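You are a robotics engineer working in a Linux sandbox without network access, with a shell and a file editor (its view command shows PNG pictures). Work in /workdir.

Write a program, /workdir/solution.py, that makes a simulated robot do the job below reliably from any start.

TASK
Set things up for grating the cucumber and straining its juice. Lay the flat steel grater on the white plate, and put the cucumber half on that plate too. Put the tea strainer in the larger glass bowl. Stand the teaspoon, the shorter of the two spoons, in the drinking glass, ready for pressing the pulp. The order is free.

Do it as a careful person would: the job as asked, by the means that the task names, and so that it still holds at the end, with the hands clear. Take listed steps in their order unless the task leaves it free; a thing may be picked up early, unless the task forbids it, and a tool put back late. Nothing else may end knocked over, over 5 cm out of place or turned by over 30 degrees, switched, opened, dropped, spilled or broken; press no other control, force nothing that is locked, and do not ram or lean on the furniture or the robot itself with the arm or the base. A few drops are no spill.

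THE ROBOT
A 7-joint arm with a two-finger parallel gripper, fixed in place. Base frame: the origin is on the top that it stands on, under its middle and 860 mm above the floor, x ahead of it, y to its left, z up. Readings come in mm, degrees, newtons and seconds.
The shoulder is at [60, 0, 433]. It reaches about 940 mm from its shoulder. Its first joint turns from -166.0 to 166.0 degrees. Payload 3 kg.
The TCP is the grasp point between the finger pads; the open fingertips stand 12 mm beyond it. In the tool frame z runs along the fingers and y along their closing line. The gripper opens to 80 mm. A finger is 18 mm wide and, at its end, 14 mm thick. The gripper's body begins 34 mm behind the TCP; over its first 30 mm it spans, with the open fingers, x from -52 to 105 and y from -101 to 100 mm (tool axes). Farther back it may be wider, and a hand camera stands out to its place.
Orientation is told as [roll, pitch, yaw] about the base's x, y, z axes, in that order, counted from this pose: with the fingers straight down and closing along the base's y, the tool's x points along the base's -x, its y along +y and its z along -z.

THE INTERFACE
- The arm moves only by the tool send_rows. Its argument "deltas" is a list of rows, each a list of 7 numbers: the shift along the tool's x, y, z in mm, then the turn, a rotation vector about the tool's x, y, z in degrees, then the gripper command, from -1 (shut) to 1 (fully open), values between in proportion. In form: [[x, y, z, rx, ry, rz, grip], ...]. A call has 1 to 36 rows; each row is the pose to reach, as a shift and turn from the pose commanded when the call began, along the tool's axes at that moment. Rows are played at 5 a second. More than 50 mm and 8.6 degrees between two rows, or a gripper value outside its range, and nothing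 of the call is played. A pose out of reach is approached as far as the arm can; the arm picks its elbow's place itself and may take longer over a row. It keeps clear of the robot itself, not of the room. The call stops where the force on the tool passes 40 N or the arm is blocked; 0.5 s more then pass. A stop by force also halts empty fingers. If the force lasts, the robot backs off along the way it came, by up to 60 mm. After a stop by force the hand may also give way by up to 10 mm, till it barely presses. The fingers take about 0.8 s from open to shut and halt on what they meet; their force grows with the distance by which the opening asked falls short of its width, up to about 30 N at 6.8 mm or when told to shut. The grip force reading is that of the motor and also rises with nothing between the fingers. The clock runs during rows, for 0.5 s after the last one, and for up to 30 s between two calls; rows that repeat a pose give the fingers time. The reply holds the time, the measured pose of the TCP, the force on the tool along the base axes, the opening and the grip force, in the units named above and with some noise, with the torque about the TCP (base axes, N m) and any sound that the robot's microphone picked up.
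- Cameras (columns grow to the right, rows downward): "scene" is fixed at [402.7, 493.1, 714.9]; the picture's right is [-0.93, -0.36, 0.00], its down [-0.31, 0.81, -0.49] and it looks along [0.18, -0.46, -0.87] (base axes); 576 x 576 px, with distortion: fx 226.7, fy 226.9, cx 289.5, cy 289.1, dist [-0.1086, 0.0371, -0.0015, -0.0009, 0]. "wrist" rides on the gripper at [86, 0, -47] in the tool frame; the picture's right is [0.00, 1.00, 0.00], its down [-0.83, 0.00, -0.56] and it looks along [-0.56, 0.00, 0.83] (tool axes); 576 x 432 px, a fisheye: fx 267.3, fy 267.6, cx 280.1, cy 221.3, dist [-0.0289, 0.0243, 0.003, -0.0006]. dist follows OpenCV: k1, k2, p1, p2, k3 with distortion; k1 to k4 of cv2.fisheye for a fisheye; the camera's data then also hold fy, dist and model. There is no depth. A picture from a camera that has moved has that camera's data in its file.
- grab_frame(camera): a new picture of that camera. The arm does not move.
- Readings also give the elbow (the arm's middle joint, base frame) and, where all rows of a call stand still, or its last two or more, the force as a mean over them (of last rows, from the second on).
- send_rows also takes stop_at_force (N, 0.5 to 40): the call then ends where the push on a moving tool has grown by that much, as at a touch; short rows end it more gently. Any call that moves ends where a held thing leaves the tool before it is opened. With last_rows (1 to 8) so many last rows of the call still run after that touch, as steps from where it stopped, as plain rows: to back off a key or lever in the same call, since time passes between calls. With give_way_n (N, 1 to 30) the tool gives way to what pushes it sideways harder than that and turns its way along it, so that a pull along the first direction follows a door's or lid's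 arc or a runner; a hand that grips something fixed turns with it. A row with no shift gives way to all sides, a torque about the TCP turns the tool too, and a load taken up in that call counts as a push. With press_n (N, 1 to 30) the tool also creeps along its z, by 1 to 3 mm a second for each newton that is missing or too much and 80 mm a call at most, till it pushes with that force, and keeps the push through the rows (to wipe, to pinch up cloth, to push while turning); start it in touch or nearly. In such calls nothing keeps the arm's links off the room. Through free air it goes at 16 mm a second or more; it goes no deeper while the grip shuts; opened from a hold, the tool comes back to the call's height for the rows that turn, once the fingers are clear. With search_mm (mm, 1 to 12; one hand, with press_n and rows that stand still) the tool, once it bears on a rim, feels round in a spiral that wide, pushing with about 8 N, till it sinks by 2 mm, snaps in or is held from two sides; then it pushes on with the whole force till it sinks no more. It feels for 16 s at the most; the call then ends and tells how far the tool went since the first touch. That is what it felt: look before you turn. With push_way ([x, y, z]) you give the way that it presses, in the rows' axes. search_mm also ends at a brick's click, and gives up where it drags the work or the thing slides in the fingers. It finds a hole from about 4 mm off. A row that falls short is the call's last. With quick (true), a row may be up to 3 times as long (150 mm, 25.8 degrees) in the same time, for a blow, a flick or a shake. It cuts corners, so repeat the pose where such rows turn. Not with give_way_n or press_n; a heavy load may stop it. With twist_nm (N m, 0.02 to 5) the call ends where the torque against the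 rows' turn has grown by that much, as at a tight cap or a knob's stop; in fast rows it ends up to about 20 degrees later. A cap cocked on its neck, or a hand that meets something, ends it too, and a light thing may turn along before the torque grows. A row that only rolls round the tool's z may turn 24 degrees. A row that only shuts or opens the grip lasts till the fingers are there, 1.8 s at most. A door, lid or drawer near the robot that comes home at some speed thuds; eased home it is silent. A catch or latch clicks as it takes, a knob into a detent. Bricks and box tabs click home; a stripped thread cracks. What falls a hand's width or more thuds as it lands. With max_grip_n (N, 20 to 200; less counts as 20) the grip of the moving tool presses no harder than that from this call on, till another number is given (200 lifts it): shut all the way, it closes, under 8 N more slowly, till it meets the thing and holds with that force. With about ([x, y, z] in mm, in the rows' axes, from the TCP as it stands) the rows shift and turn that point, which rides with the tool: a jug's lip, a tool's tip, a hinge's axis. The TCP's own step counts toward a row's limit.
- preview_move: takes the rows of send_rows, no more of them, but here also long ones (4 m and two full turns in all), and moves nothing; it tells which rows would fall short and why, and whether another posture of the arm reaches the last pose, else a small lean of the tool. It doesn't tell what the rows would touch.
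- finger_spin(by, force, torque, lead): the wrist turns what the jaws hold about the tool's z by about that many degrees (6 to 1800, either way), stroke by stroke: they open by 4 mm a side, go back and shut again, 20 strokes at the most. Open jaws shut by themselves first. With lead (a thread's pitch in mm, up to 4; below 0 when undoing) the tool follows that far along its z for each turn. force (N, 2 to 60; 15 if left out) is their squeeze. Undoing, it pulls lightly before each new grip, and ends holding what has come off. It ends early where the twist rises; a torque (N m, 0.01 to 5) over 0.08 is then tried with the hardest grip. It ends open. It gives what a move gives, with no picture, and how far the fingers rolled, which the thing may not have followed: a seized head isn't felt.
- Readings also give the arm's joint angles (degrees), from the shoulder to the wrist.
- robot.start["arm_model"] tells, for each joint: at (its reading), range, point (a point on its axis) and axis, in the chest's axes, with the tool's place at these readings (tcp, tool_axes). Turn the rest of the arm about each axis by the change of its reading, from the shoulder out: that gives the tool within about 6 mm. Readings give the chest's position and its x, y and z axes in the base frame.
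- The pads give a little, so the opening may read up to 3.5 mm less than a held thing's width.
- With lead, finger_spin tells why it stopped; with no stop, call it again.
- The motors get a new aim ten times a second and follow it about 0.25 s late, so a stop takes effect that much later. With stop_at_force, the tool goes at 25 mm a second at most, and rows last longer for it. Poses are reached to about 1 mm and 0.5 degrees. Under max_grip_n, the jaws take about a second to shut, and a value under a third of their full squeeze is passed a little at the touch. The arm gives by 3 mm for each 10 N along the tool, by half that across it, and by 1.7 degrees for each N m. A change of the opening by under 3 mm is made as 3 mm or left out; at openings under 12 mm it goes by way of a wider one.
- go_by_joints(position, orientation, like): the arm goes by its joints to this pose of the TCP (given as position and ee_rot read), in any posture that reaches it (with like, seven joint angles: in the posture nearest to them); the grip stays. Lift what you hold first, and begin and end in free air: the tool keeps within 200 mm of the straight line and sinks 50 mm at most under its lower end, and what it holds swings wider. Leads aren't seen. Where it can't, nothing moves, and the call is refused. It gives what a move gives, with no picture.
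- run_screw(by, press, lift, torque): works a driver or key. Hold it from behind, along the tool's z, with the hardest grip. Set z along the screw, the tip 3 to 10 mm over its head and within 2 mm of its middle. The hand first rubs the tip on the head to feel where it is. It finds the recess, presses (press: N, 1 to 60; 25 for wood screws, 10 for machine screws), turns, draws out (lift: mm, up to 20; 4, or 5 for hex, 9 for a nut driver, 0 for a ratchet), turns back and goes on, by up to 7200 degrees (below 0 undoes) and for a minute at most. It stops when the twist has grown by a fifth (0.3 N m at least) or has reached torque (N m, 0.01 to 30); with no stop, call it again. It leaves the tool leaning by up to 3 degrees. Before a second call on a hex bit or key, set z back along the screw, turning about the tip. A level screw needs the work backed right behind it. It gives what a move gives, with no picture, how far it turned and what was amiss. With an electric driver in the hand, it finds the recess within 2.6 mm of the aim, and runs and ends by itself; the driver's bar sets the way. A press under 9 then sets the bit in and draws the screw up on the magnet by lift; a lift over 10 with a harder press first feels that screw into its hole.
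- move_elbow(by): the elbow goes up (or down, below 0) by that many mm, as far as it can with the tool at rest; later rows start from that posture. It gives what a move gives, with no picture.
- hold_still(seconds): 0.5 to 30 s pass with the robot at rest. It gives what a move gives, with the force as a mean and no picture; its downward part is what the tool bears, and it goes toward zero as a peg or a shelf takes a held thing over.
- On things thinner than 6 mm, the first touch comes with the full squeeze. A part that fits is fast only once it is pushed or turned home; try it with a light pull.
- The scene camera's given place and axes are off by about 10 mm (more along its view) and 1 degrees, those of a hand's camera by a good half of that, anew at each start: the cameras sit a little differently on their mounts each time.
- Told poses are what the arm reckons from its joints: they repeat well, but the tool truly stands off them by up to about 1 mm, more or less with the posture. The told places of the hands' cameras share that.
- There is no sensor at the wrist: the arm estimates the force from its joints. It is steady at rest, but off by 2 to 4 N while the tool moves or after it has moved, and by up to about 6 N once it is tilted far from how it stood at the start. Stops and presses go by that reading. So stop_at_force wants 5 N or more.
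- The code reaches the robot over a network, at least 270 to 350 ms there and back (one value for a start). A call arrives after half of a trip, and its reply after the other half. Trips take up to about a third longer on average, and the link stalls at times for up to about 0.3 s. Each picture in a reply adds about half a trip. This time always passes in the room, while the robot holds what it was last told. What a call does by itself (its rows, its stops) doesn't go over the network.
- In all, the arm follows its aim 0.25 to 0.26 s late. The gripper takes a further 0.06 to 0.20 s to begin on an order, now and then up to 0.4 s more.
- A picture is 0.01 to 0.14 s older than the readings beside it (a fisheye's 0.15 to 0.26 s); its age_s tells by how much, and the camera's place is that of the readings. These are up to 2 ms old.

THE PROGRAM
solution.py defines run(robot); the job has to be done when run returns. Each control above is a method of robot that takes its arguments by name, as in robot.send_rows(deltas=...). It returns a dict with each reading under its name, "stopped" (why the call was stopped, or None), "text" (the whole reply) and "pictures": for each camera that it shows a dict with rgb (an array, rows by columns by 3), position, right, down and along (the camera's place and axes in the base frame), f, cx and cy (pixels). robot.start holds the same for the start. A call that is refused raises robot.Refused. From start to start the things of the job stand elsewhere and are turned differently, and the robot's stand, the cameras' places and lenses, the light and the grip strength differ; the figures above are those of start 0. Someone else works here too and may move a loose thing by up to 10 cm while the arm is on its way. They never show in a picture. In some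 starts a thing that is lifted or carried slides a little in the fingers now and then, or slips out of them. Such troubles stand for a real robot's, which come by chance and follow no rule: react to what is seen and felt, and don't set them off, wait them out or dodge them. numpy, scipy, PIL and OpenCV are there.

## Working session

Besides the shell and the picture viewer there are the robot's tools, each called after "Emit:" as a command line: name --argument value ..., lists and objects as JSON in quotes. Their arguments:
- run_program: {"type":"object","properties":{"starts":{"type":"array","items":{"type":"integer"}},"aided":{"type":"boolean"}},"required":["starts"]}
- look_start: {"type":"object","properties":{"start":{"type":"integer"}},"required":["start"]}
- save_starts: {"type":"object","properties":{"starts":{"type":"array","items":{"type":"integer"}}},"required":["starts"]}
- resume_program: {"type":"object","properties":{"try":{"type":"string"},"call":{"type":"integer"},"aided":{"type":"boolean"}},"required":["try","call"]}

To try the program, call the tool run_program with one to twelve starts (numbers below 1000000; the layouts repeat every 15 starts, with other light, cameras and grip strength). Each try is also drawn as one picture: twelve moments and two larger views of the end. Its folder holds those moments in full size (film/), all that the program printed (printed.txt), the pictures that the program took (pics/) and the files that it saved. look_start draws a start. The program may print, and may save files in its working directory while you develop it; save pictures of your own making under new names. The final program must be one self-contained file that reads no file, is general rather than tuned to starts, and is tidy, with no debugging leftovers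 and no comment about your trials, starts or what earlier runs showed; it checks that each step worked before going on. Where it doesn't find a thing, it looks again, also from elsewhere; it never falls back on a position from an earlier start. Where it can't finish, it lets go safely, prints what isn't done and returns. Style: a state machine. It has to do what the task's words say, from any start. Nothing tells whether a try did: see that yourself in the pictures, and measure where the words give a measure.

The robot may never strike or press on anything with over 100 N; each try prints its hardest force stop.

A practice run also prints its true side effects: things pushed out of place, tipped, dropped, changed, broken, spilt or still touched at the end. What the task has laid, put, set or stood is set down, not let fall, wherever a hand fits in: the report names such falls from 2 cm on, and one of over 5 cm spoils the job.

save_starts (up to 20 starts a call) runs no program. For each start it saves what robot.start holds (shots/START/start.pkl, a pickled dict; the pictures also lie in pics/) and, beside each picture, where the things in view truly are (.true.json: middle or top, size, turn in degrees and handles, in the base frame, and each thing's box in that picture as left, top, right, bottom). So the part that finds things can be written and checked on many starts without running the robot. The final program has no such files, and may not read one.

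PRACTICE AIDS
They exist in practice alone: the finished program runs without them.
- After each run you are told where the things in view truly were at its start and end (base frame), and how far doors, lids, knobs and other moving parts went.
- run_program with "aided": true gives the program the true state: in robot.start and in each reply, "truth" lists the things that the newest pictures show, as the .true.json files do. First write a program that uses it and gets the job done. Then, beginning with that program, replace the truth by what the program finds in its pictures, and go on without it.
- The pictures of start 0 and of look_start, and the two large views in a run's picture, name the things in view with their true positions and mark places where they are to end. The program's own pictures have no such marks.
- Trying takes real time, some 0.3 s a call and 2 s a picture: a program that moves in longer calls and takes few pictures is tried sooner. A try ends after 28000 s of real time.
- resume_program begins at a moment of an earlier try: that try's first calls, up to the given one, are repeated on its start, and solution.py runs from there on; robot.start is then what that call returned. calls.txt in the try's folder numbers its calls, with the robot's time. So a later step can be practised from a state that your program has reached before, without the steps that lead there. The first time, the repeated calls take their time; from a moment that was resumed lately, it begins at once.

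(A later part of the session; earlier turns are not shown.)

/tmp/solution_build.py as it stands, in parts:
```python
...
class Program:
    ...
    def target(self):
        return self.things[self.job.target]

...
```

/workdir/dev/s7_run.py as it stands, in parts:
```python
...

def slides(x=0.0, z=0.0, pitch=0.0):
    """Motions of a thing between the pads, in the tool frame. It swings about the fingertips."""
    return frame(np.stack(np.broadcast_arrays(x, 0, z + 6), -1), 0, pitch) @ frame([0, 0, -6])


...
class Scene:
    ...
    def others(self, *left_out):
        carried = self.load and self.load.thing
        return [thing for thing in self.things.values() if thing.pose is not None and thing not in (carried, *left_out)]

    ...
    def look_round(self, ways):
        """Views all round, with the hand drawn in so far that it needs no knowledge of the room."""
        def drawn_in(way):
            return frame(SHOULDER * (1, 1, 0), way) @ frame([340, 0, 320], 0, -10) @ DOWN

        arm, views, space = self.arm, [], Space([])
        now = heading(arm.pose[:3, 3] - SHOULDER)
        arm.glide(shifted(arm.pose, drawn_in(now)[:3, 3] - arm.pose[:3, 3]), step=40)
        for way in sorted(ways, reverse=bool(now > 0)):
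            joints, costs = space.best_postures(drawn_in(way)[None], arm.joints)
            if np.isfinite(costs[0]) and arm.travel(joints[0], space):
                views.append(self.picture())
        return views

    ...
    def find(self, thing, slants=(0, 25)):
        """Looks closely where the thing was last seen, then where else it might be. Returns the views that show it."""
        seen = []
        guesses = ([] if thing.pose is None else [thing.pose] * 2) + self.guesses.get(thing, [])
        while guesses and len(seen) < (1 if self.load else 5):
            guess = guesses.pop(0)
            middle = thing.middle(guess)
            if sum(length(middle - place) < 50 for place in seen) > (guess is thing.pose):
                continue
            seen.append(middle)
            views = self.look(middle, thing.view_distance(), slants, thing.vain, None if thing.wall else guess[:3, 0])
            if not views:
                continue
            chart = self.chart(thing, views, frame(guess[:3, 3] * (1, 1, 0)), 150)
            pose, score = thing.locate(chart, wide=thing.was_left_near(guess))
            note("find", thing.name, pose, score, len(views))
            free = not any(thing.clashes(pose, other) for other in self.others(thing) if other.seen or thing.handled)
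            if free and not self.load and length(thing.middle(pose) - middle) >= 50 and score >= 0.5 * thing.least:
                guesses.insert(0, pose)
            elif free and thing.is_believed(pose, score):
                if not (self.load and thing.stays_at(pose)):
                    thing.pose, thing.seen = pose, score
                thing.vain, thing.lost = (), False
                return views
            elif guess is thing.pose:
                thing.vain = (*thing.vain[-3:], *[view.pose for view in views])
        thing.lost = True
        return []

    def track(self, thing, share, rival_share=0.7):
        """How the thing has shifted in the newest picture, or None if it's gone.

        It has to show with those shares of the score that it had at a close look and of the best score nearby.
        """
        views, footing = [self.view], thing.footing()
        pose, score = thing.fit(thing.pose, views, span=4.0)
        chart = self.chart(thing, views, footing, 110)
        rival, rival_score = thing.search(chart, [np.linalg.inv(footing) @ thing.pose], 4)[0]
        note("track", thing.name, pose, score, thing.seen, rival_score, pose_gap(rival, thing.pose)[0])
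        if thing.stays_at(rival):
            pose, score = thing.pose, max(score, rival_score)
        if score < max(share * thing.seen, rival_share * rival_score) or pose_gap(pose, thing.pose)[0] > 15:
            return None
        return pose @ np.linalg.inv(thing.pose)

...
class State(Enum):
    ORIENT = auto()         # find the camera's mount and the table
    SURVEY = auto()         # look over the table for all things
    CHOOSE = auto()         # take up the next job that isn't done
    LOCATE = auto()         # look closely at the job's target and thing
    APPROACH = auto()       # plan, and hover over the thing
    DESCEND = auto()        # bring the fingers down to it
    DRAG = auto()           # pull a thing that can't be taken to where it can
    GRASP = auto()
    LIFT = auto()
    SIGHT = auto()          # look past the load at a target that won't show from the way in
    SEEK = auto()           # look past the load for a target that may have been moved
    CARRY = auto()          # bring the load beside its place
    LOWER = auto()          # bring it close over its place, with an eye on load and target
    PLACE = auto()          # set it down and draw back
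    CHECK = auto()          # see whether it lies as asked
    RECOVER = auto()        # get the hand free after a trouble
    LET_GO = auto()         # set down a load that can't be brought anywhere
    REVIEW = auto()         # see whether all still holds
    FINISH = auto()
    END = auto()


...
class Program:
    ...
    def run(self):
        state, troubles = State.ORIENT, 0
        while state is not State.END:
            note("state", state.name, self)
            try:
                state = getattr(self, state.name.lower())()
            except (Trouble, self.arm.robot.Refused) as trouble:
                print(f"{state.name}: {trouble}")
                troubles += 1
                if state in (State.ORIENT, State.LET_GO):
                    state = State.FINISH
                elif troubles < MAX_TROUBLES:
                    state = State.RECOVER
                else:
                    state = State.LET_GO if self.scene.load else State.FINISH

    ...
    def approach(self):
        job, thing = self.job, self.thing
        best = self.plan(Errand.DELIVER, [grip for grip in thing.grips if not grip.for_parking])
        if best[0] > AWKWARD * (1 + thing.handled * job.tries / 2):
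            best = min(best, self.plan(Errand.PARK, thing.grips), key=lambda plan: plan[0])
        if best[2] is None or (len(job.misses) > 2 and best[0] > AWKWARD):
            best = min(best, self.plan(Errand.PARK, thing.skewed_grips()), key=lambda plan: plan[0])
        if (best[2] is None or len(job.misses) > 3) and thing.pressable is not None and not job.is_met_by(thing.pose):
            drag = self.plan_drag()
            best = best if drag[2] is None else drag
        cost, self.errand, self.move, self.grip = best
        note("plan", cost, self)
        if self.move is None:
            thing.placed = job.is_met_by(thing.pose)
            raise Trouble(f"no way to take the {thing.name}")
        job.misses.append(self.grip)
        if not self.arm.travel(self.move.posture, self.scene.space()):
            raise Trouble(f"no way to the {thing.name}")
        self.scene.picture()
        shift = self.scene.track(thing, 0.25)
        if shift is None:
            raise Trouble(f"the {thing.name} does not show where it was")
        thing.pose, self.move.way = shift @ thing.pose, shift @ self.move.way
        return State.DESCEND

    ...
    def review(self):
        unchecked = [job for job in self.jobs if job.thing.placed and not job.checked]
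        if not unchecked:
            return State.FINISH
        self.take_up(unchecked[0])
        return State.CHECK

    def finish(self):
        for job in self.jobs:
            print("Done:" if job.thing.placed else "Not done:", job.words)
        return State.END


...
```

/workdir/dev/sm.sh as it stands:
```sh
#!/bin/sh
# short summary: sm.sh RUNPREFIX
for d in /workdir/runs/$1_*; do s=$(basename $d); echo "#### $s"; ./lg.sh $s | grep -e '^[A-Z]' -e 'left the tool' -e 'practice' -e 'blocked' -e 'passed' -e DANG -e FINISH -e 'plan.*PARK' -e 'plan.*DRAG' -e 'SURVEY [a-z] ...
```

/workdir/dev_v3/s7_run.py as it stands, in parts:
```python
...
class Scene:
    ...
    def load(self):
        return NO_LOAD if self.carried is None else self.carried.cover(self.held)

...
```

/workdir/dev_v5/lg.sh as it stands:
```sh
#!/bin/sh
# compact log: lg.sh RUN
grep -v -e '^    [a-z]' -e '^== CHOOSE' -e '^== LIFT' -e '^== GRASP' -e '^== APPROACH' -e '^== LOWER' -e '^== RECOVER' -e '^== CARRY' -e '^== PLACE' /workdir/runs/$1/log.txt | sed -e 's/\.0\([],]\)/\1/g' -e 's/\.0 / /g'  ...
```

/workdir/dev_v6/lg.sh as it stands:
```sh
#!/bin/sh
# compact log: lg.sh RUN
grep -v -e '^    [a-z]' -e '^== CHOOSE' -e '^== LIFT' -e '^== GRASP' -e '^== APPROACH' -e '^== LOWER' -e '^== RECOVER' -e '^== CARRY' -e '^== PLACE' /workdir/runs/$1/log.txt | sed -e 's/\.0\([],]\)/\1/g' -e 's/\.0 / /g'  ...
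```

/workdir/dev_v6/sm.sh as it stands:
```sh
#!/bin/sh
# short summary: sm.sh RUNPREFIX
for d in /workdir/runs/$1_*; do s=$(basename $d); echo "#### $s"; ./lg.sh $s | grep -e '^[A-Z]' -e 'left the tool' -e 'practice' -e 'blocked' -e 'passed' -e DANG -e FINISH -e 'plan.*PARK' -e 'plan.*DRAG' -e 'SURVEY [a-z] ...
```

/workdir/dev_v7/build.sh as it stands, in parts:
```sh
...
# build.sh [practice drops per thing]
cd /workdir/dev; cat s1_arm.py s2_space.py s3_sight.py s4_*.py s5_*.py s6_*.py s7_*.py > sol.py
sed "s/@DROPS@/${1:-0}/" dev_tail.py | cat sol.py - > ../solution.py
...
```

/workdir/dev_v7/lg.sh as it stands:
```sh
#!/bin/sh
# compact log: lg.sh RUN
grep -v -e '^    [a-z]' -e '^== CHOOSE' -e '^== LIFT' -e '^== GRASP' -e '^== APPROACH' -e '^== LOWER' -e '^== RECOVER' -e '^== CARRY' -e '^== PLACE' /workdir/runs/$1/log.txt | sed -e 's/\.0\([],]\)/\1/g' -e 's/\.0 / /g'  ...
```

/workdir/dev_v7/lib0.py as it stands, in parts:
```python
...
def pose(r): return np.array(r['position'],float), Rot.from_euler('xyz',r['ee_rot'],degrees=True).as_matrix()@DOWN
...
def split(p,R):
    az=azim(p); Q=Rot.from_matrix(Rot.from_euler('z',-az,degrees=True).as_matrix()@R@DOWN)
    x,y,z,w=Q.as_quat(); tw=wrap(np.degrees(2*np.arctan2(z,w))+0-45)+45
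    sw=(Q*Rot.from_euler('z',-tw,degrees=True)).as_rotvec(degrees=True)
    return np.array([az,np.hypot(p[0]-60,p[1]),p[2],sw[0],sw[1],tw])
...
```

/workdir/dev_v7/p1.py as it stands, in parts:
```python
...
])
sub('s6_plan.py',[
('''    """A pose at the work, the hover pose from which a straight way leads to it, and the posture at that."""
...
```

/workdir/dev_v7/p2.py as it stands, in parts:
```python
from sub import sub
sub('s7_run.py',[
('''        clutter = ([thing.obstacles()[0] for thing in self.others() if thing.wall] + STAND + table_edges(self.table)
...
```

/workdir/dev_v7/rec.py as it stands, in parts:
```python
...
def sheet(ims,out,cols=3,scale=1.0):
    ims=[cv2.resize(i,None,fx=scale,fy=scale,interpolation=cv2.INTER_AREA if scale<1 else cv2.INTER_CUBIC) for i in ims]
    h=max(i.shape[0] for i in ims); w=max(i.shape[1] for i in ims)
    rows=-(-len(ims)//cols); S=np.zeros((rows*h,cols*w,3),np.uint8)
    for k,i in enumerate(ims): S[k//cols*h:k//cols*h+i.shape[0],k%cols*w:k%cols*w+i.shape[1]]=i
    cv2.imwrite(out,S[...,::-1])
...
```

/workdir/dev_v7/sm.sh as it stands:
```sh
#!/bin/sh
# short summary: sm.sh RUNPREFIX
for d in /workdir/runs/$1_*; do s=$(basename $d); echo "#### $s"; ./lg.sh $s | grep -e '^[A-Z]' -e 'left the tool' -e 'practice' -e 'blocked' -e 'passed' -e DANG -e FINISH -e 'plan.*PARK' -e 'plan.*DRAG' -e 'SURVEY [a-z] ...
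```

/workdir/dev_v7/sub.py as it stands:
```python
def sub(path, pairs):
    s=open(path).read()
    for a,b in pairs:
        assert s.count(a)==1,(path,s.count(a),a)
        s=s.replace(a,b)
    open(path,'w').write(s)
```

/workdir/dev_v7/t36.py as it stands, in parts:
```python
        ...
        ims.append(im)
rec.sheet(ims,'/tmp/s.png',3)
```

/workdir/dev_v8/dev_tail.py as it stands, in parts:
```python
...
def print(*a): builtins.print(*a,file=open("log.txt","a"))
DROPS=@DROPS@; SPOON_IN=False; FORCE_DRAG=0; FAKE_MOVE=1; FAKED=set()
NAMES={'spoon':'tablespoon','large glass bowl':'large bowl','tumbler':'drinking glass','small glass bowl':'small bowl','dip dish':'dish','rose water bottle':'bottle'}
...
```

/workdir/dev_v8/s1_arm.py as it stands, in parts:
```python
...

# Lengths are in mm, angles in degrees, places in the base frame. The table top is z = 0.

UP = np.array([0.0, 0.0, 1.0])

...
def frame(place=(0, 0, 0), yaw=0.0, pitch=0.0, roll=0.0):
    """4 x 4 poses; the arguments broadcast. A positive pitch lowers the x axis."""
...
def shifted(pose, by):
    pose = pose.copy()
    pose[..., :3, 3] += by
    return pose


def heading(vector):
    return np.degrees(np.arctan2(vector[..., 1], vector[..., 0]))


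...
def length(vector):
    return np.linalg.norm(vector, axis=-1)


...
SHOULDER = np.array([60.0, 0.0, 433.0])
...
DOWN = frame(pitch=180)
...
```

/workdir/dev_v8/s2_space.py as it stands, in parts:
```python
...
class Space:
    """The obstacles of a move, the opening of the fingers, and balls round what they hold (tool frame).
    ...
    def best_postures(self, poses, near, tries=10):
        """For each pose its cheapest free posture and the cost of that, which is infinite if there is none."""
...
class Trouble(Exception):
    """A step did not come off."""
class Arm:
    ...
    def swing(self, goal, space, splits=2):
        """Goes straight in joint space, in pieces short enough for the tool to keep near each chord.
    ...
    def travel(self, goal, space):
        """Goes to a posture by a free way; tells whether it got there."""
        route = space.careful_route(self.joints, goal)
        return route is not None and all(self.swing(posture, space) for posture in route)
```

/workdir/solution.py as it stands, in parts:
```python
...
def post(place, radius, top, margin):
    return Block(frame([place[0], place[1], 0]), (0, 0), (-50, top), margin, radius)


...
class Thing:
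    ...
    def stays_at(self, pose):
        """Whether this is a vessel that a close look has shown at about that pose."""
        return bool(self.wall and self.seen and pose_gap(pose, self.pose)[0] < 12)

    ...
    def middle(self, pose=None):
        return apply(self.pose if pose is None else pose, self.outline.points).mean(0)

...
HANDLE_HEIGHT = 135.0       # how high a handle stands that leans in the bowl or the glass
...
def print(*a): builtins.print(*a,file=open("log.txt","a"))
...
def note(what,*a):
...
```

```bash
cd /workdir/dev; ./sm.sh 033; echo; grep -n -A42 'LIFT cucumber' ../runs/033_start57/log.txt | head -60 | cut -c1-170
```

```text
#### 033_start52
FAKE MOVE plate [79,8,0]
LOWER: the plate does not show where it was
 !! go_by_joints call 69 the held thing left the tool [726,37,82] w 11.8
 !! send_rows call 105 stopped in row 9: the held thing left the tool [570,102,54] w 17.1
 plan 5.8 PARK [-62,0,2] 30 0 a7 b0 cam- [-5,30,3,136,-4,9,-95] 
 !! send_rows call 132 stopped in row 5: the held thing left the tool [577,-3,81] w 0.0
FAKE MOVE plate [58,-65,0]
LOWER: the plate does not show where it was
FAKE MOVE large bowl [-10,-84,0]
DESCEND: the teaspoon does not show where it was
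 plan 10.4 PARK [-27,0,6] 7 0 a26 b-24 cam+ [-12,67,9,69,43,25,96] 
The teaspoon has turned in the fingers.
FAKE MOVE drinking glass [-61,6,0]
The teaspoon has slid in the fingers.
LOWER: the drinking glass does not show where it was
The drinking glass can't be found past the teaspoon.
== FINISH tea strainer call 444 t 992 real 1243 MB 309
#### 033_start53
 plan 7.2 PARK [-62,0,2] 30 0 a15 b0 cam- [-9,68,0,61,20,46,-79] 
FAKE MOVE plate [9,-71,0]
LOWER: the plate does not show where it was
FAKE MOVE plate [-61,-45,0]
LOWER: the plate does not show where it was
The grater is not where it was thought to be.
== SURVEY grater call 201 t 503
FAKE MOVE large bowl [-37,-24,0]
PLACE: the tea strainer did not get down
The large bowl can't be found past the tea strainer.
 plan 5.8 PARK [5,0,12] 7 0 a-15 b-4 cam+ [14,67,1,66,-3,31,19] 
FAKE MOVE drinking glass [-81,-26,0]
LOWER: the drinking glass does not show where it was
== FINISH tea strainer call 432 t 1069 real 1345 MB 319
#### 033_start56
FAKE MOVE plate [79,8,0]
LOWER: the plate does not show where it was
FAKE MOVE plate [75,-4,0]
LOWER: the plate does not show where it was
The grater is not where it was thought to be.
== SURVEY grater call 165 t 418
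FAKE MOVE large bowl [-14,66,0]
LOWER: the large bowl does not show where it was
The large bowl can't be found past the tea strainer.
FAKE MOVE drinking glass [-56,9,0]
LOWER: the drinking glass does not show where it was
The drinking glass can't be found past the teaspoon.
== FINISH tea strainer call 403 t 1004 real 1337 MB 316
#### 033_start57
FAKE MOVE plate [71,-3,0]
LOWER: the plate does not show where it was
FAKE MOVE plate [-75,11,0]
LOWER: the plate does not show where it was
 plan 6.1 PARK [44,0,36] 70 -35 a-25 b17 cam- [31,11,-16,170,-14,29,-5] 
FAKE MOVE large bowl [-32,-40,0]
LOWER: the large bowl does not show where it was
The large bowl can't be found past the tea strainer.
The large bowl is not where it was thought to be.
== SURVEY tea strainer call 256 t 573
 plan 4.1 PARK [-17,0,8] 7 0 a-0 b8 cam+ [-4,68,2,63,-3,41,-86] 
FAKE MOVE drinking glass [-29,-59,0]
LOWER: the drinking glass does not show where it was
== FINISH tea strainer call 418 t 929 real 1152 MB 347
#### 033_start61
FAKE MOVE plate [-52,-6,0]
SIGHT: the plate does not show where it was
FAKE MOVE plate [54,15,0]
LOWER: the plate does not show where it was
FAKE MOVE large bowl [5,44,0]
LOWER: the large bowl does not show where it was
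FAKE MOVE drinking glass [-40,21,0]
The teaspoon has slid in the fingers.
LOWER: the drinking glass does not show where it was
== FINISH tea strainer call 258 t 592 real 789 MB 286

72:== LIFT cucumber half call 107 t 210
73-== CARRY cucumber half call 109 t 213
74-   placing 1.7 DELIVER [344, 219, 26] y-120 t0  tool tilt 0 way [[262, 290, 65], [262, 290, 55], [340, 212, 55], [340, 212, 28]] shows True
75-   route extra (0, 0) None
76-   route extra (0, 45) [[514, -25, 83], [543, 101, 79], [539, 225, 64], [519, 297, 75], [358, 328, 88], [261, 287, 63]]
77-== LOWER cucumber half call 115 t 230
78-   track plate score 0.07 seen 0.67 rival 0.27 at 66 [400, 220, 0] true [476, 208, 11] err 77.3 pic 41
79-LOWER: the plate does not show where it was
80-== RECOVER cucumber half call 116 t 230
81-== SEEK cucumber half call 117 t 232
82-   route extra (0, 0) None
83-   route extra (0, 45) [[280, 285, 89], [284, 178, 91], [314, 82, 85], [361, 5, 77], [453, 40, 79]]
84-   route extra (0, 0) [[580, 177, 79]]
85-   find plate score 0.65 [476, 206, 0] true [476, 208, 11] err 1.7 pic 43 views 2
86-== CARRY cucumber half call 125 t 249
87-   placing 0.5 DELIVER [519, 191, 26] y-110 t0  tool tilt 0 way [[550, 57, 65], [550, 57, 55], [516, 183, 55], [516, 183, 28]] shows True
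88-   route extra (0, 0) [[588, 158, 77], [549, 54, 63]]
89-== LOWER cucumber half call 127 t 254
90-   track plate score 0.39 seen 0.65 rival 0.39 at 6 [472, 212, 0] true [476, 208, 11] err 5.2 pic 44
91-   track plate score 0.39 seen 0.65 rival 0.39 at 4 [473, 209, 0] true [476, 208, 11] err 2.9 pic 45
92-== PLACE cucumber half call 131 t 259
93-   !! send_rows call 132 stopped in row 3: the force on the tool changed by as much as was aske [516, 184, 40] w 37.8
94-   down off [-0.1, 1.0, 11.9] F [-0.9, 0.2, 2.6] w 37.8 gf 18.0
95-   (truth: cucumber half [517, 191, 37] -> [512, 192, 36] tilt 19 tcp [516, 184, 40] )
96-== CHECK cucumber half call 135 t 269
97-   find plate score 0.76 [473, 209, 0] true [476, 208, 11] err 2.8 pic 47 views 2
98-   placed grater score 0.20 met True [422, 175, 13] y87 t17 true [493, 164, 18] y89 t5 err 71.9 pic 47
99-   placed cucumber half score 0.98 met True [512, 192, 40] y-111 t0 true [511, 193, 36] y-109 t22 err 2.0 pic 47
100-== CHOOSE cucumber half call 140 t 277 real 261 MB 286
101-== LOCATE grater call 140 t 277
102-   find plate score 0.81 [473, 208, 0] true [476, 208, 11] err 2.6 pic 49 views 2
103-   placed grater score 0.18 met True [424, 179, 17] y87 t23 true [493, 164, 18] y89 t5 err 70.8 pic 49
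104-   propped grater score 0.34 (flat 0.15) [494, 166, 20] y90 t7 true [493, 164, 18] y89 t5 err 2.2 pic 52
105-   propped grater score 0.33 (flat 0.34) [494, 166, 19] y90 t7 true [493, 164, 18] y89 t5 err 2.4 pic 52
106-   find grater score 0.34 [494, 166, 20] y90 t7 true [493, 164, 18] y89 t5 err 2.3 pic 52 views 3
107-   propped grater score 0.39 (flat 0.17) [494, 165, 17] y90 t5 true [493, 164, 18] y89 t5 err 1.2 pic 55
108-   propped grater score 0.38 (flat 0.39) [494, 165, 17] y90 t5 true [493, 164, 18] y89 t5 err 1.3 pic 55
109-   find grater score 0.39 [494, 165, 17] y90 t5 true [493, 164, 18] y89 t5 err 1.2 pic 55 views 3
110-== CHOOSE grater call 157 t 333 real 588 MB 286
111-== LOCATE tea strainer call 157 t 333
112-   find large bowl score 0.13 [271, 447, 0] true [271, 445, 35] err 1.7 pic 57 views 2
113-   find large bowl score 0.46 [272, 446, 0] true [271, 445, 35] err 1.1 pic 59 views 2
114-   find tea strainer score 0.58 [216, -26, 24] y69 t0 true [215, -26, 24] y68 t0 err 1.0 pic 61 views 2
```

```bash
cd /workdir/runs; for s in 033_*; do echo "## $s"; awk '/^== /{st=$2} st=="SEEK" && /find|found/' $s/log.txt | cut -c1-120; done; echo; for s in 03[0-3]_*; do awk '/^== /{st=$2; n=$3} /placing/{e=$3} st=="PLACE" && /down off/{gsub(/[\[\],]/,""); printf "%s:%s:%s ", substr(n,1,4), substr(e,1,1), $5}' $s/log.txt; done | tr ' ' '\n' | sort -t: -k1,2 -k3,3n | awk -F: '{k=$1":"$2; if(k!=p){printf "\n%s ",k; p=k}; printf "%s ",$3}'; echo; grep -n -B3 -A12 'PLACE: the tea strainer did not' 033_start53/log.txt | cut -c1-170
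```

```text
## 033_start52
   find plate score 0.85 [501, 142, 0] true [500, 142, 11] err 0.5 pic 70 views 2
   find drinking glass score 0.47 [614, 468, 0] true [615, 467, 46] err 0.9 pic 129 views 2
The drinking glass can't be found past the teaspoon.
## 033_start53
   find plate score 0.60 [553, 325, 0] true [557, 322, 11] err 4.5 pic 36 views 2
   find plate score 0.55 [554, 323, 0] true [557, 322, 11] err 3.3 pic 52 views 2
   find large bowl score 0.14 [263, 476, 0] true [264, 475, 35] err 1.6 pic 104 views 2
The large bowl can't be found past the tea strainer.
   find drinking glass score 0.56 [819, 438, 0] true [820, 437, 46] err 1.4 pic 139 views 2
## 033_start56
   find plate score 0.60 [520, 168, 0] true [520, 169, 11] err 0.7 pic 26 views 2
   find plate score 0.75 [521, 168, 0] true [520, 169, 11] err 2.0 pic 41 views 2
   find large bowl score 0.20 [191, 501, 0] true [191, 505, 35] err 4.1 pic 92 views 2
The large bowl can't be found past the tea strainer.
   find drinking glass score 0.49 [673, 397, 0] true [673, 400, 46] err 2.5 pic 120 views 2
The drinking glass can't be found past the teaspoon.
## 033_start57
   find plate score 0.35 [471, 208, 0] true [476, 208, 11] err 5.4 pic 28 views 2
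   find plate score 0.65 [476, 206, 0] true [476, 208, 11] err 1.7 pic 43 views 2
   find large bowl score 0.13 [274, 447, 0] true [271, 445, 35] err 3.1 pic 78 views 2
The large bowl can't be found past the tea strainer.
   find drinking glass score 0.64 [846, 366, 0] true [846, 368, 46] err 1.7 pic 135 views 2
## 033_start61
   find plate score 0.67 [416, 330, 0] true [419, 326, 11] err 4.9 pic 26 views 2
   find plate score 0.70 [419, 326, 0] true [419, 326, 11] err 0.5 pic 41 views 2
   find large bowl score 0.41 [193, 463, 0] true [193, 463, 35] err 0.5 pic 64 views 2
   find drinking glass score 0.78 [615, 395, 0] true [616, 393, 46] err 2.3 pic 80 views 2


cucu:D -0.7 -0.2 -0.1 -0.1 -0.1 0.0 0.2 0.3 0.3 0.4 1.0 1.3 1.5 1.6 4.5 4.7 4.9 7.0 7.7 8.1 11.9 
cucu:P 0.2 
grat:D -0.1 -0.0 0.1 0.1 0.3 0.3 0.3 0.4 0.4 0.5 0.6 0.6 0.6 0.7 0.7 0.8 2.0 3.8 6.1 13.6 14.0 14.1 16.5 
grat:P -0.3 0.1 3.1 13.0 
tea:D -0.1 0.2 0.4 0.5 0.6 0.7 0.8 0.9 0.9 1.0 1.0 1.1 1.2 1.3 1.3 1.7 1.7 2.6 2.7 10.0 16.1 
tea:P 0.0 0.1 0.2 0.2 0.4 0.6 1.7 17.6 
teas:D -0.7 -0.5 -0.3 -0.1 -0.1 -0.1 0.1 0.1 0.2 0.2 0.3 0.3 0.4 0.4 0.6 0.7 0.7 0.8 0.9 
teas:P -0.3 -0.2 0.0 0.2 0.6 0.7 0.8 1.7 
173-   (truth: large bowl [271, 481, 36] -> [264, 475, 35] tilt 0 tcp [266, 496, 99] )
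174-   !! send_rows call 273 stopped in row 4: the force on the tool changed by as much as was aske [266, 495, 76] w 17.3
175-   down off [-0.5, -0.6, 16.1] F [0.6, -0.1, -0.2] w 17.3 gf 22.8
176:PLACE: the tea strainer did not get down
177-== RECOVER tea strainer call 274 t 722
178-== SEEK tea strainer call 275 t 726
179-   route extra (0, 0) [[278, 316, 131], [295, 311, 105]]
180-   hold w 17.3 n 38 present 0.10 best 0.42 [2, 0, 22] SLID [298, 310, 108] y146 t50 true [297, 310, 107] y148 t46 err 0.6 pic 103
181-   route extra (0, 0) [[272, 303, 122], [215, 328, 152]]
182-   hold w 17.3 n 38 present 0.42 best 0.51 [0, 0, 20]  [215, 327, 155] y141 t13 true [216, 327, 154] y142 t10 err 0.8 pic 104
183-   find large bowl score 0.14 [263, 476, 0] true [264, 475, 35] err 1.6 pic 104 views 2
184-The large bowl can't be found past the tea strainer.
185-== CARRY tea strainer call 281 t 735
186-   placing 2.2 PARK [560, -40, 24] y-30 t0  tool tilt 13 way [[552, -35, 98], [552, -35, 23]] shows False
187-   route extra (0, 0) [[344, 314, 148], [483, 142, 119], [560, -40, 99]]
188-== LOWER tea strainer call 284 t 745
```

```bash
cd /workdir/dev; cat > /tmp/p.py <<'EOF'
from sub import sub
sub('s7_run.py',[
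('''def slides(x=0.0, z=0.0, pitch=0.0):
''','''def drawn_in(way):
    """A pose of the tool, toward that heading, so high and so near that it needs no knowledge of the room."""
    return frame(SHOULDER * (1, 1, 0), way) @ frame([340, 0, 320], 0, -10) @ DOWN


def slides(x=0.0, z=0.0, pitch=0.0):
'''),
('''        """Views all round, with the hand drawn in so far that it needs no knowledge of the room."""
        def drawn_in(way):
            return frame(SHOULDER * (1, 1, 0), way) @ frame([340, 0, 320], 0, -10) @ DOWN

        arm, views, space = self.arm, [], Space([])
''','''        """Views toward each of the headings, with the hand drawn in."""
        arm, views = self.arm, []
'''),
('''            joints, costs = space.best_postures(drawn_in(way)[None], arm.joints)
            if np.isfinite(costs[0]) and arm.travel(joints[0], space):
''','''            if arm.reach(drawn_in(way), Space([])):
'''),
('''    FINISH = auto()
''','''    WITHDRAW = auto()       # take the hand away from the things
    FINISH = auto()         # tell what is done and what isn't
'''),
('''                if state in (State.ORIENT, State.LET_GO):
''','''                if state in (State.ORIENT, State.LET_GO, State.WITHDRAW):
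'''),
("State.LET_GO if self.scene.load else State.FINISH","State.LET_GO if self.scene.load else State.WITHDRAW"),
('''        if not unchecked:
            return State.FINISH
''','''        if not unchecked:
            return State.WITHDRAW
'''),
('''    def finish(self):
''','''    def withdraw(self):
        if not self.arm.reach(drawn_in(heading(self.arm.pose[:3, 3] - SHOULDER)), self.scene.space()):
            raise Trouble("the hand was not drawn in")
        return State.FINISH

    def finish(self):
'''),
('''                if not (self.load and thing.stays_at(pose)):
                    thing.pose, thing.seen = pose, score
''','''                if not (self.load and thing.stays_at(pose)):
                    self.move_contents(thing, pose)
                    thing.pose, thing.seen = pose, score
'''),
('''    def track(self, thing''','''    def move_contents(self, vessel, pose):
        """What has been placed in a vessel goes along with it, when that turns up at another pose."""
        if vessel.filled and not vessel.stays_at(pose):
            for thing in self.others(vessel):
                if thing.placed and length((thing.middle() - vessel.middle())[:2]) < vessel.wall[-1][0]:
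                    thing.pose = shifted(thing.pose, (pose - vessel.pose)[:3, 3])

    def track(self, thing'''),
])
sub('s2_space.py',[
('''        return route is not None and all(self.swing(posture, space) for posture in route)
''','''        return route is not None and all(self.swing(posture, space) for posture in route)

    def reach(self, pose, space):
        """Goes to a pose of the tool by a free way; tells whether it got there."""
        joints, costs = space.best_postures(pose[None], self.joints)
        return np.isfinite(costs[0]) and self.travel(joints[0], space)
'''),
])
s=open('s1_arm.py').read()
open('s1_arm.py','w').write('''"""Sets things up for grating a cucumber and straining its juice.

The grater and the cucumber half go on the plate, the tea strainer goes in the larger bowl, and the teaspoon
is stood in the drinking glass.

The things are found by fitting their shapes to pictures of the wrist camera. Each pick is planned together with
its placing, against a model of the arm and of what stands round it. A thing that can't be taken well where it
lies is first moved to a better spot. Every step is checked by sight or by feel, and what has gone amiss is
looked for and taken up anew. The state machine that does so, Program, stands at the end of the file.

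Lengths are in mm, angles in degrees, places in the base frame. The table top is z = 0.
"""

'''+s.replace("# Lengths are in mm, angles in degrees, places in the base frame. The table top is z = 0.\n\n",""))
EOF
PYTHONPATH=. python /tmp/p.py && ./build.sh
cat > final.sh <<'EOF'
#!/bin/sh
# builds the clean ../solution.py
cd /workdir/dev; cat s1_arm.py s2_space.py s3_sight.py s4_*.py s5_*.py s6_*.py s7_*.py | grep -v '^ *note(' > ../solution.py
python -m py_compile ../solution.py; cp ../solution.py final.py; md5sum ../solution.py
EOF
chmod +x final.sh; ./final.sh; awk 'length>120{print FILENAME": "FNR": "length": "$0}' ../solution.py; python - <<'EOF'
import ast,re
src=open('/workdir/solution.py').read(); t=ast.parse(src)
for f in ast.walk(t):
    if isinstance(f,(ast.FunctionDef,)):
        st={n.id for n in ast.walk(f) if isinstance(n,ast.Name) and isinstance(n.ctx,ast.Store)}|{a.arg for a in f.args.args}
        ld={n.id for n in ast.walk(f) if isinstance(n,ast.Name) and isinstance(n.ctx,ast.Load)}
        u=st-ld-{'_','self'}
        if u: print('unused in',f.name,u)
names=[n.name for n in ast.walk(t) if isinstance(n,(ast.FunctionDef,ast.ClassDef))]+[n.id for s in t.body if isinstance(s,ast.Assign) for n in ast.walk(s) if isinstance(n,ast.Name) and isinstance(n.ctx,ast.Store)]
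print([n for n in set(names) if len(re.findall(r'\b'+n+r'\b',src))<2])
EOF
wc ../solution.py; grep -n -i -E 'note|trial|start [0-9]|run [0-9]|debug|todo' ../solution.py
```

```text
0eb94244e20ea7e5a856d6bbb70c6b20  ../solution.py
../solution.py: 1401: 122:         clear = (length((points + shifts[:, None] - target.pose[:3, 3])[..., :2]) - space.load[:, 3]).min(1) > radius + 20
../solution.py: 1519: 122:         berths = [post(thing.pose[:3, 3], thing.wall[-1][0] + 70, HANDLE_HEIGHT if thing.filled else thing.wall[-1][1], 0)
unused in approach {'cost'}
['review', 'check', 'recover', 'seek', '__add__', 'approach', 'orient', 'carry', 'choose', 'grasp', 'descend', 'lift', 'let_go', 'withdraw']
  2036  12973 105488 ../solution.py
466:        """Notes a reply; tells whether the tool got to the pose that it was told."""
1222:        """Whether the views show the thing in the target, where it was put or would come to rest. Notes its pose."""
```

```bash
cd /workdir/dev; cat > /tmp/p.py <<'EOF'
from sub import sub
sub('s6_plan.py',[
('''        clear = (length((points + shifts[:, None] - target.pose[:3, 3])[..., :2]) - space.load[:, 3]).min(1) > radius + 20
        beside = shifted(over, shifts[clear.argmax()])
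''','''        gaps = length((points + shifts[:, None] - target.pose[:3, 3])[..., :2]) - space.load[:, 3] - radius
        beside = shifted(over, shifts[np.argmax(gaps.min(1) > 20)])
''')])
sub('s7_run.py',[
('''        berths = [post(thing.pose[:3, 3], thing.wall[-1][0] + 70, HANDLE_HEIGHT if thing.filled else thing.wall[-1][1], 0)
                  for thing in (bowl, glass) if thing.pose is not None]
''','''        berths = [post(deep.pose[:3, 3], deep.wall[-1][0] + 70, HANDLE_HEIGHT if deep.filled else deep.wall[-1][1], 0)
                  for deep in (bowl, glass) if deep.pose is not None]
'''),
('''        cost, self.errand, self.move, self.grip = best
        note("plan", cost, self)
''','''        self.errand, self.move, self.grip = best[1:]
        note("plan", best[0], self)
''')])
EOF
PYTHONPATH=. python /tmp/p.py; sed -i 's/FAKE_MOVE=1/FAKE_MOVE=0/' dev_tail.py; ./build.sh; ./final.sh; awk 'length>120' ../solution.py; mkdir -p ../dev_v9; cp s?_*.py dev_tail.py final.py ../dev_v9/
```

```text
6692260b3d6837f6f41e76c003b3db2f  ../solution.py
```

Emit:
run_program --starts '[62,63,64,65,66]' --aided false

```text
start 62: the program ran to its end; ended at 662 s after 300 calls; force stops 0; side effects: none; picture: runs/034_start62/film.png
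truly, at the start (base frame, mm): grater middle [447.0, -456.0, 2.0], turned -40.0 degrees; plate middle [376.0, -210.0, 11.0], turned -48.0 degrees; cucumber half middle [289.0, -394.0, 19.0], turned -165.0 degrees; tea strainer middle [119.0, -194.0, 24.0], turned -148.0 degrees; large glass bowl middle [384.0, 155.0, 35.0], turned -33.0 degrees; teaspoon middle [593.0, -571.0, 7.0], turned -17.0 degrees; tumbler middle [581.0, -142.0, 46.0], turned 2.0 degrees; coffee jar middle [556.0, 214.0, 617.0], turned -18.0 degrees; lid middle [619.0, 125.0, 144.0], turned -37.0 degrees; oil dropper bottle middle [634.0, 153.0, 610.0], turned -55.0 degrees; green clay jar middle [511.0, 325.0, 617.0], turned -60.0 degrees; oil dropper bottle middle [676.0, 111.0, 610.0], turned -49.0 degrees; lid middle [556.0, 214.0, 659.0], turned -18.0 degrees; lid middle [634.0, 153.0, 645.0], turned -55.0 degrees; oats jar middle [440.0, 363.0, 617.0], turned 13.0 degrees; lid middle [676.0, 111.0, 645.0], turned -49.0 degrees
truly, at the end (base frame, mm): grater middle [343.0, -163.0, 19.0], turned -120.0 degrees; plate middle [376.0, -210.0, 11.0], turned -48.0 degrees; cucumber half middle [360.0, -260.0, 25.0], turned 171.0 degrees; tea strainer middle [348.0, 154.0, 57.0], turned -3.0 degrees; large glass bowl middle [384.0, 155.0, 35.0], turned -33.0 degrees; teaspoon middle [569.0, -136.0, 67.0], turned -28.0 degrees; tumbler middle [581.0, -142.0, 46.0], turned 2.0 degrees; lid middle [619.0, 125.0, 144.0], turned -37.0 degrees; rose water bottle middle [619.0, 125.0, 74.0], turned -37.0 degrees; small glass bowl middle [223.0, 11.0, 24.0], turned -45.0 degrees; coffee jar middle [556.0, 214.0, 617.0], turned -18.0 degrees; green clay jar middle [511.0, 325.0, 617.0], turned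 -60.0 degrees; oil dropper bottle middle [634.0, 153.0, 610.0], turned -55.0 degrees; oats jar middle [440.0, 363.0, 617.0], turned 13.0 degrees; lid middle [556.0, 214.0, 659.0], turned -18.0 degrees; lid middle [708.0, 43.0, 86.0], turned -51.0 degrees
truly, parts that move: kettle switch turns from 0 (shut) to 14 (open) degrees: 0 at the start, 0 to 0 on the way, 0 at the end; kettle lid turns from 0 (shut) to 82 (open) degrees: -0 at the start, -0 to -0 on the way, -0 at the end; kitchen scale tare button slides from 0 (shut) to 2 (open) mm: -0 at the start, -0 to -0 on the way, -0 at the end
LOWER: the grater has slipped out
The grater has slid in the fingers.
The grater has slid in the fingers.
LIFT: the tea strainer has slipped out
Done: lay the grater on the plate
Done: put the cucumber half on the plate
Done: put the tea strainer in the larger bowl
Done: stand the teaspoon in the glass

start 63: the program ran to its end; ended at 384 s after 203 calls; force stops 0; side effects: none; picture: runs/034_start63/film.png
truly, at the start (base frame, mm): grater middle [859.0, -102.0, 2.0], turned 87.0 degrees; plate middle [498.0, 227.0, 11.0], turned -73.0 degrees; cucumber half middle [559.0, -41.0, 19.0], turned -135.0 degrees; tea strainer middle [334.0, -39.0, 24.0], turned -51.0 degrees; large glass bowl middle [236.0, 454.0, 35.0], turned -104.0 degrees; teaspoon middle [706.0, 106.0, 7.0], turned 99.0 degrees; tumbler middle [703.0, 396.0, 46.0], turned -104.0 degrees; lid middle [450.0, 515.0, 144.0], turned 8.0 degrees; rose water bottle middle [450.0, 515.0, 74.0], turned 8.0 degrees; coffee jar middle [342.0, 544.0, 617.0], turned 27.0 degrees; lid middle [570.0, 520.0, 86.0], turned -6.0 degrees; oil dropper bottle middle [440.0, 556.0, 610.0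], turned -10.0 degrees; green clay jar middle [232.0, 591.0, 617.0], turned -15.0 degrees; small glass bowl middle [250.0, 155.0, 24.0], turned 0.0 degrees; oil dropper bottle middle [500.0, 556.0, 610.0], turned -4.0 degrees; gram flour jar middle [570.0, 520.0, 45.0], turned -6.0 degrees
truly, at the end (base frame, mm): grater middle [468.0, 184.0, 19.0], turned -59.0 degrees; plate middle [498.0, 227.0, 11.0], turned -73.0 degrees; cucumber half middle [465.0, 274.0, 25.0], turned -179.0 degrees; tea strainer middle [223.0, 417.0, 57.0], turned 69.0 degrees; large glass bowl middle [235.0, 453.0, 35.0], turned -106.0 degrees; teaspoon middle [714.0, 401.0, 67.0], turned -152.0 degrees; tumbler middle [703.0, 396.0, 46.0], turned -104.0 degrees; small glass bowl middle [250.0, 155.0, 24.0], turned 0.0 degrees; lid middle [450.0, 515.0, 144.0], turned 8.0 degrees; oats jar middle [155.0, 568.0, 617.0], turned 58.0 degrees; coffee jar middle [342.0, 544.0, 617.0], turned 27.0 degrees; green clay jar middle [232.0, 591.0, 617.0], turned -15.0 degrees; face cloth middle [-34.0, 452.0, 3.0], its own corners [[-155.0, 315.0, 4.0], [94.0, 328.0, 3.0], [83.0, 580.0, 4.0], [-166.0, 567.0, 4.0]], 100% lying open; rose water bottle middle [450.0, 515.0, 74.0], turned 8.0 degrees; lid middle [155.0, 568.0, 659.0], turned 58.0 degrees; lid middle [342.0, 544.0, 659.0], turned 27.0 degrees
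truly, parts that move: kitchen scale tare button slides from 0 (shut) to 2 (open) mm: -0 at the start, -0 to -0 on the way, -0 at the end
Done: lay the grater on the plate
Done: put the cucumber half on the plate
Done: put the tea strainer in the larger bowl
Done: stand the teaspoon in the glass

start 64: the program ran to its end; ended at 540 s after 243 calls; force stops 0; side effects: none; picture: runs/034_start64/film.png
truly, at the start (base frame, mm): grater middle [539.0, -511.0, 2.0], turned -95.0 degrees; plate middle [455.0, -105.0, 11.0], turned 50.0 degrees; cucumber half middle [222.0, -332.0, 19.0], turned 66.0 degrees; tea strainer middle [343.0, -278.0, 24.0], turned -30.0 degrees; large glass bowl middle [519.0, 217.0, 35.0], turned 52.0 degrees; teaspoon middle [603.0, -260.0, 7.0], turned 111.0 degrees; tumbler middle [868.0, -214.0, 46.0], turned 70.0 degrees
truly, at the end (base frame, mm): grater middle [414.0, -140.0, 19.0], turned -75.0 degrees; plate middle [455.0, -105.0, 11.0], turned 50.0 degrees; cucumber half middle [448.0, -50.0, 25.0], turned -171.0 degrees; tea strainer middle [519.0, 259.0, 58.0], turned -90.0 degrees; large glass bowl middle [519.0, 217.0, 35.0], turned 53.0 degrees; teaspoon middle [880.0, -215.0, 67.0], turned 178.0 degrees; tumbler middle [868.0, -214.0, 46.0], turned 70.0 degrees; small glass bowl middle [292.0, 9.0, 24.0], turned -45.0 degrees; lid middle [688.0, 123.0, 144.0], turned -37.0 degrees; oats jar middle [476.0, 328.0, 617.0], turned 13.0 degrees; coffee jar middle [591.0, 178.0, 617.0], turned -18.0 degrees; green clay jar middle [546.0, 289.0, 617.0], turned -60.0 degrees; rice flour jar middle [377.0, 381.0, 617.0], turned -33.0 degrees; rose water bottle middle [688.0, 123.0, 74.0],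 turned -37.0 degrees; lid middle [476.0, 328.0, 659.0], turned 13.0 degrees; oil dropper bottle middle [669.0, 118.0, 610.0], turned -55.0 degrees
truly, parts that move: kettle lid turns from 0 (shut) to 82 (open) degrees: -0 at the start, -0 to -0 on the way, -0 at the end; kettle switch turns from 0 (shut) to 14 (open) degrees: 0 at the start, 0 to 0 on the way, 0 at the end; kitchen scale tare button slides from 0 (shut) to 2 (open) mm: -0 at the start, -0 to -0 on the way, -0 at the end
The tea strainer has turned in the fingers.
CARRY: the tea strainer has slipped out
Done: lay the grater on the plate
Done: put the cucumber half on the plate
Done: put the tea strainer in the larger bowl
Done: stand the teaspoon in the glass

start 65: the program ran to its end; ended at 540 s after 273 calls; force stops 0; side effects: none; picture: runs/034_start65/film.png
truly, at the start (base frame, mm): grater middle [17.0, -874.0, 2.0], turned 6.0 degrees; plate middle [191.0, -466.0, 11.0], turned -14.0 degrees; cucumber half middle [-5.0, -688.0, 19.0], turned -115.0 degrees; tea strainer middle [0.0, -200.0, 24.0], turned 0.0 degrees; large glass bowl middle [494.0, -222.0, 35.0], turned -35.0 degrees; teaspoon middle [172.0, -748.0, 7.0], turned -135.0 degrees; tumbler middle [418.0, -532.0, 46.0], turned 96.0 degrees; lid middle [568.0, -450.0, 144.0], turned -82.0 degrees; rose water bottle middle [568.0, -450.0, 74.0], turned -82.0 degrees; small glass bowl middle [208.0, -250.0, 24.0], turned -90.0 degrees; lid middle [573.0, -570.0, 86.0], turned -96.0 degrees
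truly, at the end (base frame, mm): grater middle [149.0, -435.0, 19.0], turned -150.0 degrees; plate middle [191.0, -466.0, 11.0], turned -14.0 degrees; cucumber half middle [233.0, -429.0, 25.0], turned -21.0 degrees; tea strainer middle [461.0, -202.0, 57.0], turned -30.0 degrees; large glass bowl middle [494.0, -222.0, 35.0], turned -35.0 degrees; teaspoon middle [418.0, -520.0, 67.0], turned -89.0 degrees; tumbler middle [418.0, -532.0, 46.0], turned 96.0 degrees; small glass bowl middle [208.0, -250.0, 24.0], turned -90.0 degrees; lid middle [568.0, -450.0, 144.0], turned -82.0 degrees; face cloth middle [502.0, 33.0, 3.0], its own corners [[365.0, 155.0, 4.0], [378.0, -94.0, 3.0], [630.0, -83.0, 4.0], [617.0, 166.0, 4.0]], 100% lying open; sponge middle [230.0, 120.0, 16.0]; rose water bottle middle [568.0, -450.0, 74.0], turned -82.0 degrees
truly, parts that move: kettle lid turns from 0 (shut) to 82 (open) degrees: -0 at the start, -0 to -0 on the way, -0 at the end; kettle switch turns from 0 (shut) to 14 (open) degrees: 0 at the start, 0 to 0 on the way, 0 at the end; kitchen scale tare button slides from 0 (shut) to 2 (open) mm: -0 at the start, -0 to -0 on the way, -0 at the end
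The grater has slid in the fingers.
The tea strainer is not where it was thought to be.
Done: lay the grater on the plate
Done: put the cucumber half on the plate
Done: put the tea strainer in the larger bowl
Done: stand the teaspoon in the glass

start 66: the program ran to its end; ended at 471 s after 235 calls; force stops 0; side effects: none; picture: runs/034_start66/film.png
truly, at the start (base frame, mm): grater middle [711.0, 24.0, 2.0], turned 160.0 degrees; plate middle [444.0, 209.0, 11.0], turned 155.0 degrees; cucumber half middle [585.0, -41.0, 19.0], turned 0.0 degrees; tea strainer middle [317.0, -42.0, 24.0], turned 132.0 degrees; large glass bowl middle [239.0, 455.0, 35.0], turned 176.0 degrees; teaspoon middle [775.0, 271.0, 7.0], turned 84.0 degrees; tumbler middle [458.0, 514.0, 46.0], turned 58.0 degrees; small glass bowl middle [200.0, 261.0, 24.0], turned 0.0 degrees; lid middle [400.0, 621.0, 144.0], turned 8.0 degrees; coffee jar middle [292.0, 594.0, 617.0], turned 27.0 degrees; oil dropper bottle middle [390.0, 606.0, 610.0], turned -10.0 degrees; rose water bottle middle [400.0, 621.0, 74.0], turned 8.0 degrees; oil dropper bottle middle [450.0, 606.0, 610.0], turned -4.0 degrees; lid middle [292.0, 594.0, 659.0], turned 27.0 degrees; lid middle [390.0, 606.0, 645.0], turned -10.0 degrees; lid middle [520.0, 626.0, 86.0], turned -6.0 degrees
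truly, at the end (base frame, mm): grater middle [451.0, 261.0, 19.0], turned -165.0 degrees; plate middle [444.0, 209.0, 11.0], turned 155.0 degrees; cucumber half middle [390.0, 191.0, 25.0], turned 140.0 degrees; tea strainer middle [259.0, 489.0, 57.0], turned -119.0 degrees; large glass bowl middle [239.0, 455.0, 35.0], turned 176.0 degrees; teaspoon middle [447.0, 520.0, 67.0], turned -29.0 degrees; tumbler middle [458.0, 514.0, 46.0], turned 58.0 degrees; small glass bowl middle [200.0, 261.0, 24.0], turned 0.0 degrees; oats jar middle [105.0, 618.0, 617.0], turned 58.0 degrees; coffee jar middle [292.0, 594.0, 617.0], turned 27.0 degrees; lid middle [400.0, 621.0, 144.0], turned 8.0 degrees; green clay jar middle [182.0, 641.0, 617.0], turned -15.0 degrees; face cloth middle [-84.0, 502.0, 3.0], its own corners [[-205.0, 365.0, 4.0], [44.0, 378.0, 3.0], [33.0, 630.0, 4.0], [-216.0, 617.0, 4.0]], 100% lying open
truly, parts that move: kitchen scale tare button slides from 0 (shut) to 2 (open) mm: -0 at the start, -0 to -0 on the way, -0 at the end; kettle switch turns from 0 (shut) to 14 (open) degrees: 0 at the start, 0 to 0 on the way, 0 at the end
The tea strainer has slid in the fingers.
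LIFT: the teaspoon has slipped out
Done: lay the grater on the plate
Done: put the cucumber half on the plate
Done: put the tea strainer in the larger bowl
Done: stand the teaspoon in the glass
```

View /workdir/runs/034_start62/film.png

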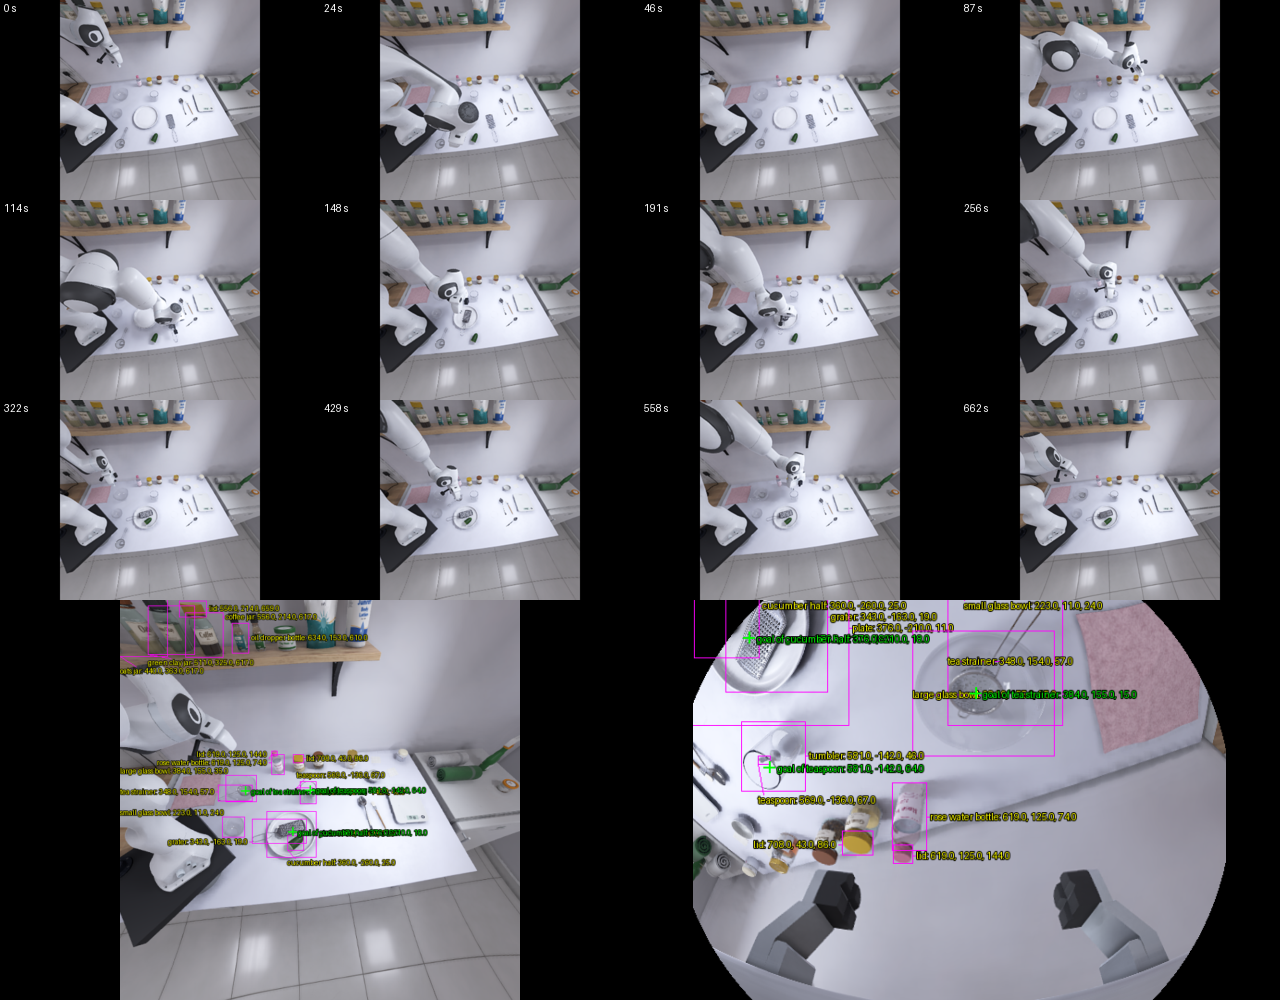

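```bash
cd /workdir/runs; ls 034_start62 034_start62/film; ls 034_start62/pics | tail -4
```

```text
034_start62:
calls.txt
film
film.png
pics
printed.txt
solution.py

034_start62/film:
00_0s.png
01_24s.png
02_46s.png
03_87s.png
04_114s.png
05_148s.png
06_191s.png
07_256s.png
08_322s.png
09_429s.png
10_558s.png
11_662s.png
337_wrist.json
337_wrist.png
340_wrist.json
340_wrist.png
```

```bash
cd /workdir/dev; cat > ends.py <<'EOF'
import sys,glob,cv2,rec
ims=[]
for d in sorted(glob.glob(f'/workdir/runs/{sys.argv[1]}_*')):
    fs=sorted(glob.glob(d+'/pics/*_wrist.png'),key=lambda f:int(f.split('/')[-1].split('_')[0]))
    for f in fs[-5::2]:
        im=cv2.imread(f)[...,::-1].copy(); cv2.putText(im,d.split('start')[-1],(5,28),0,1,(255,0,0),2); ims.append(im)
n=len(ims)//3
rec.sheet([ims[3*j+i] for i in range(3) for j in range(n)],'/tmp/s.png',n,0.6)
EOF
python ends.py 034
```

```text
(no output)
```

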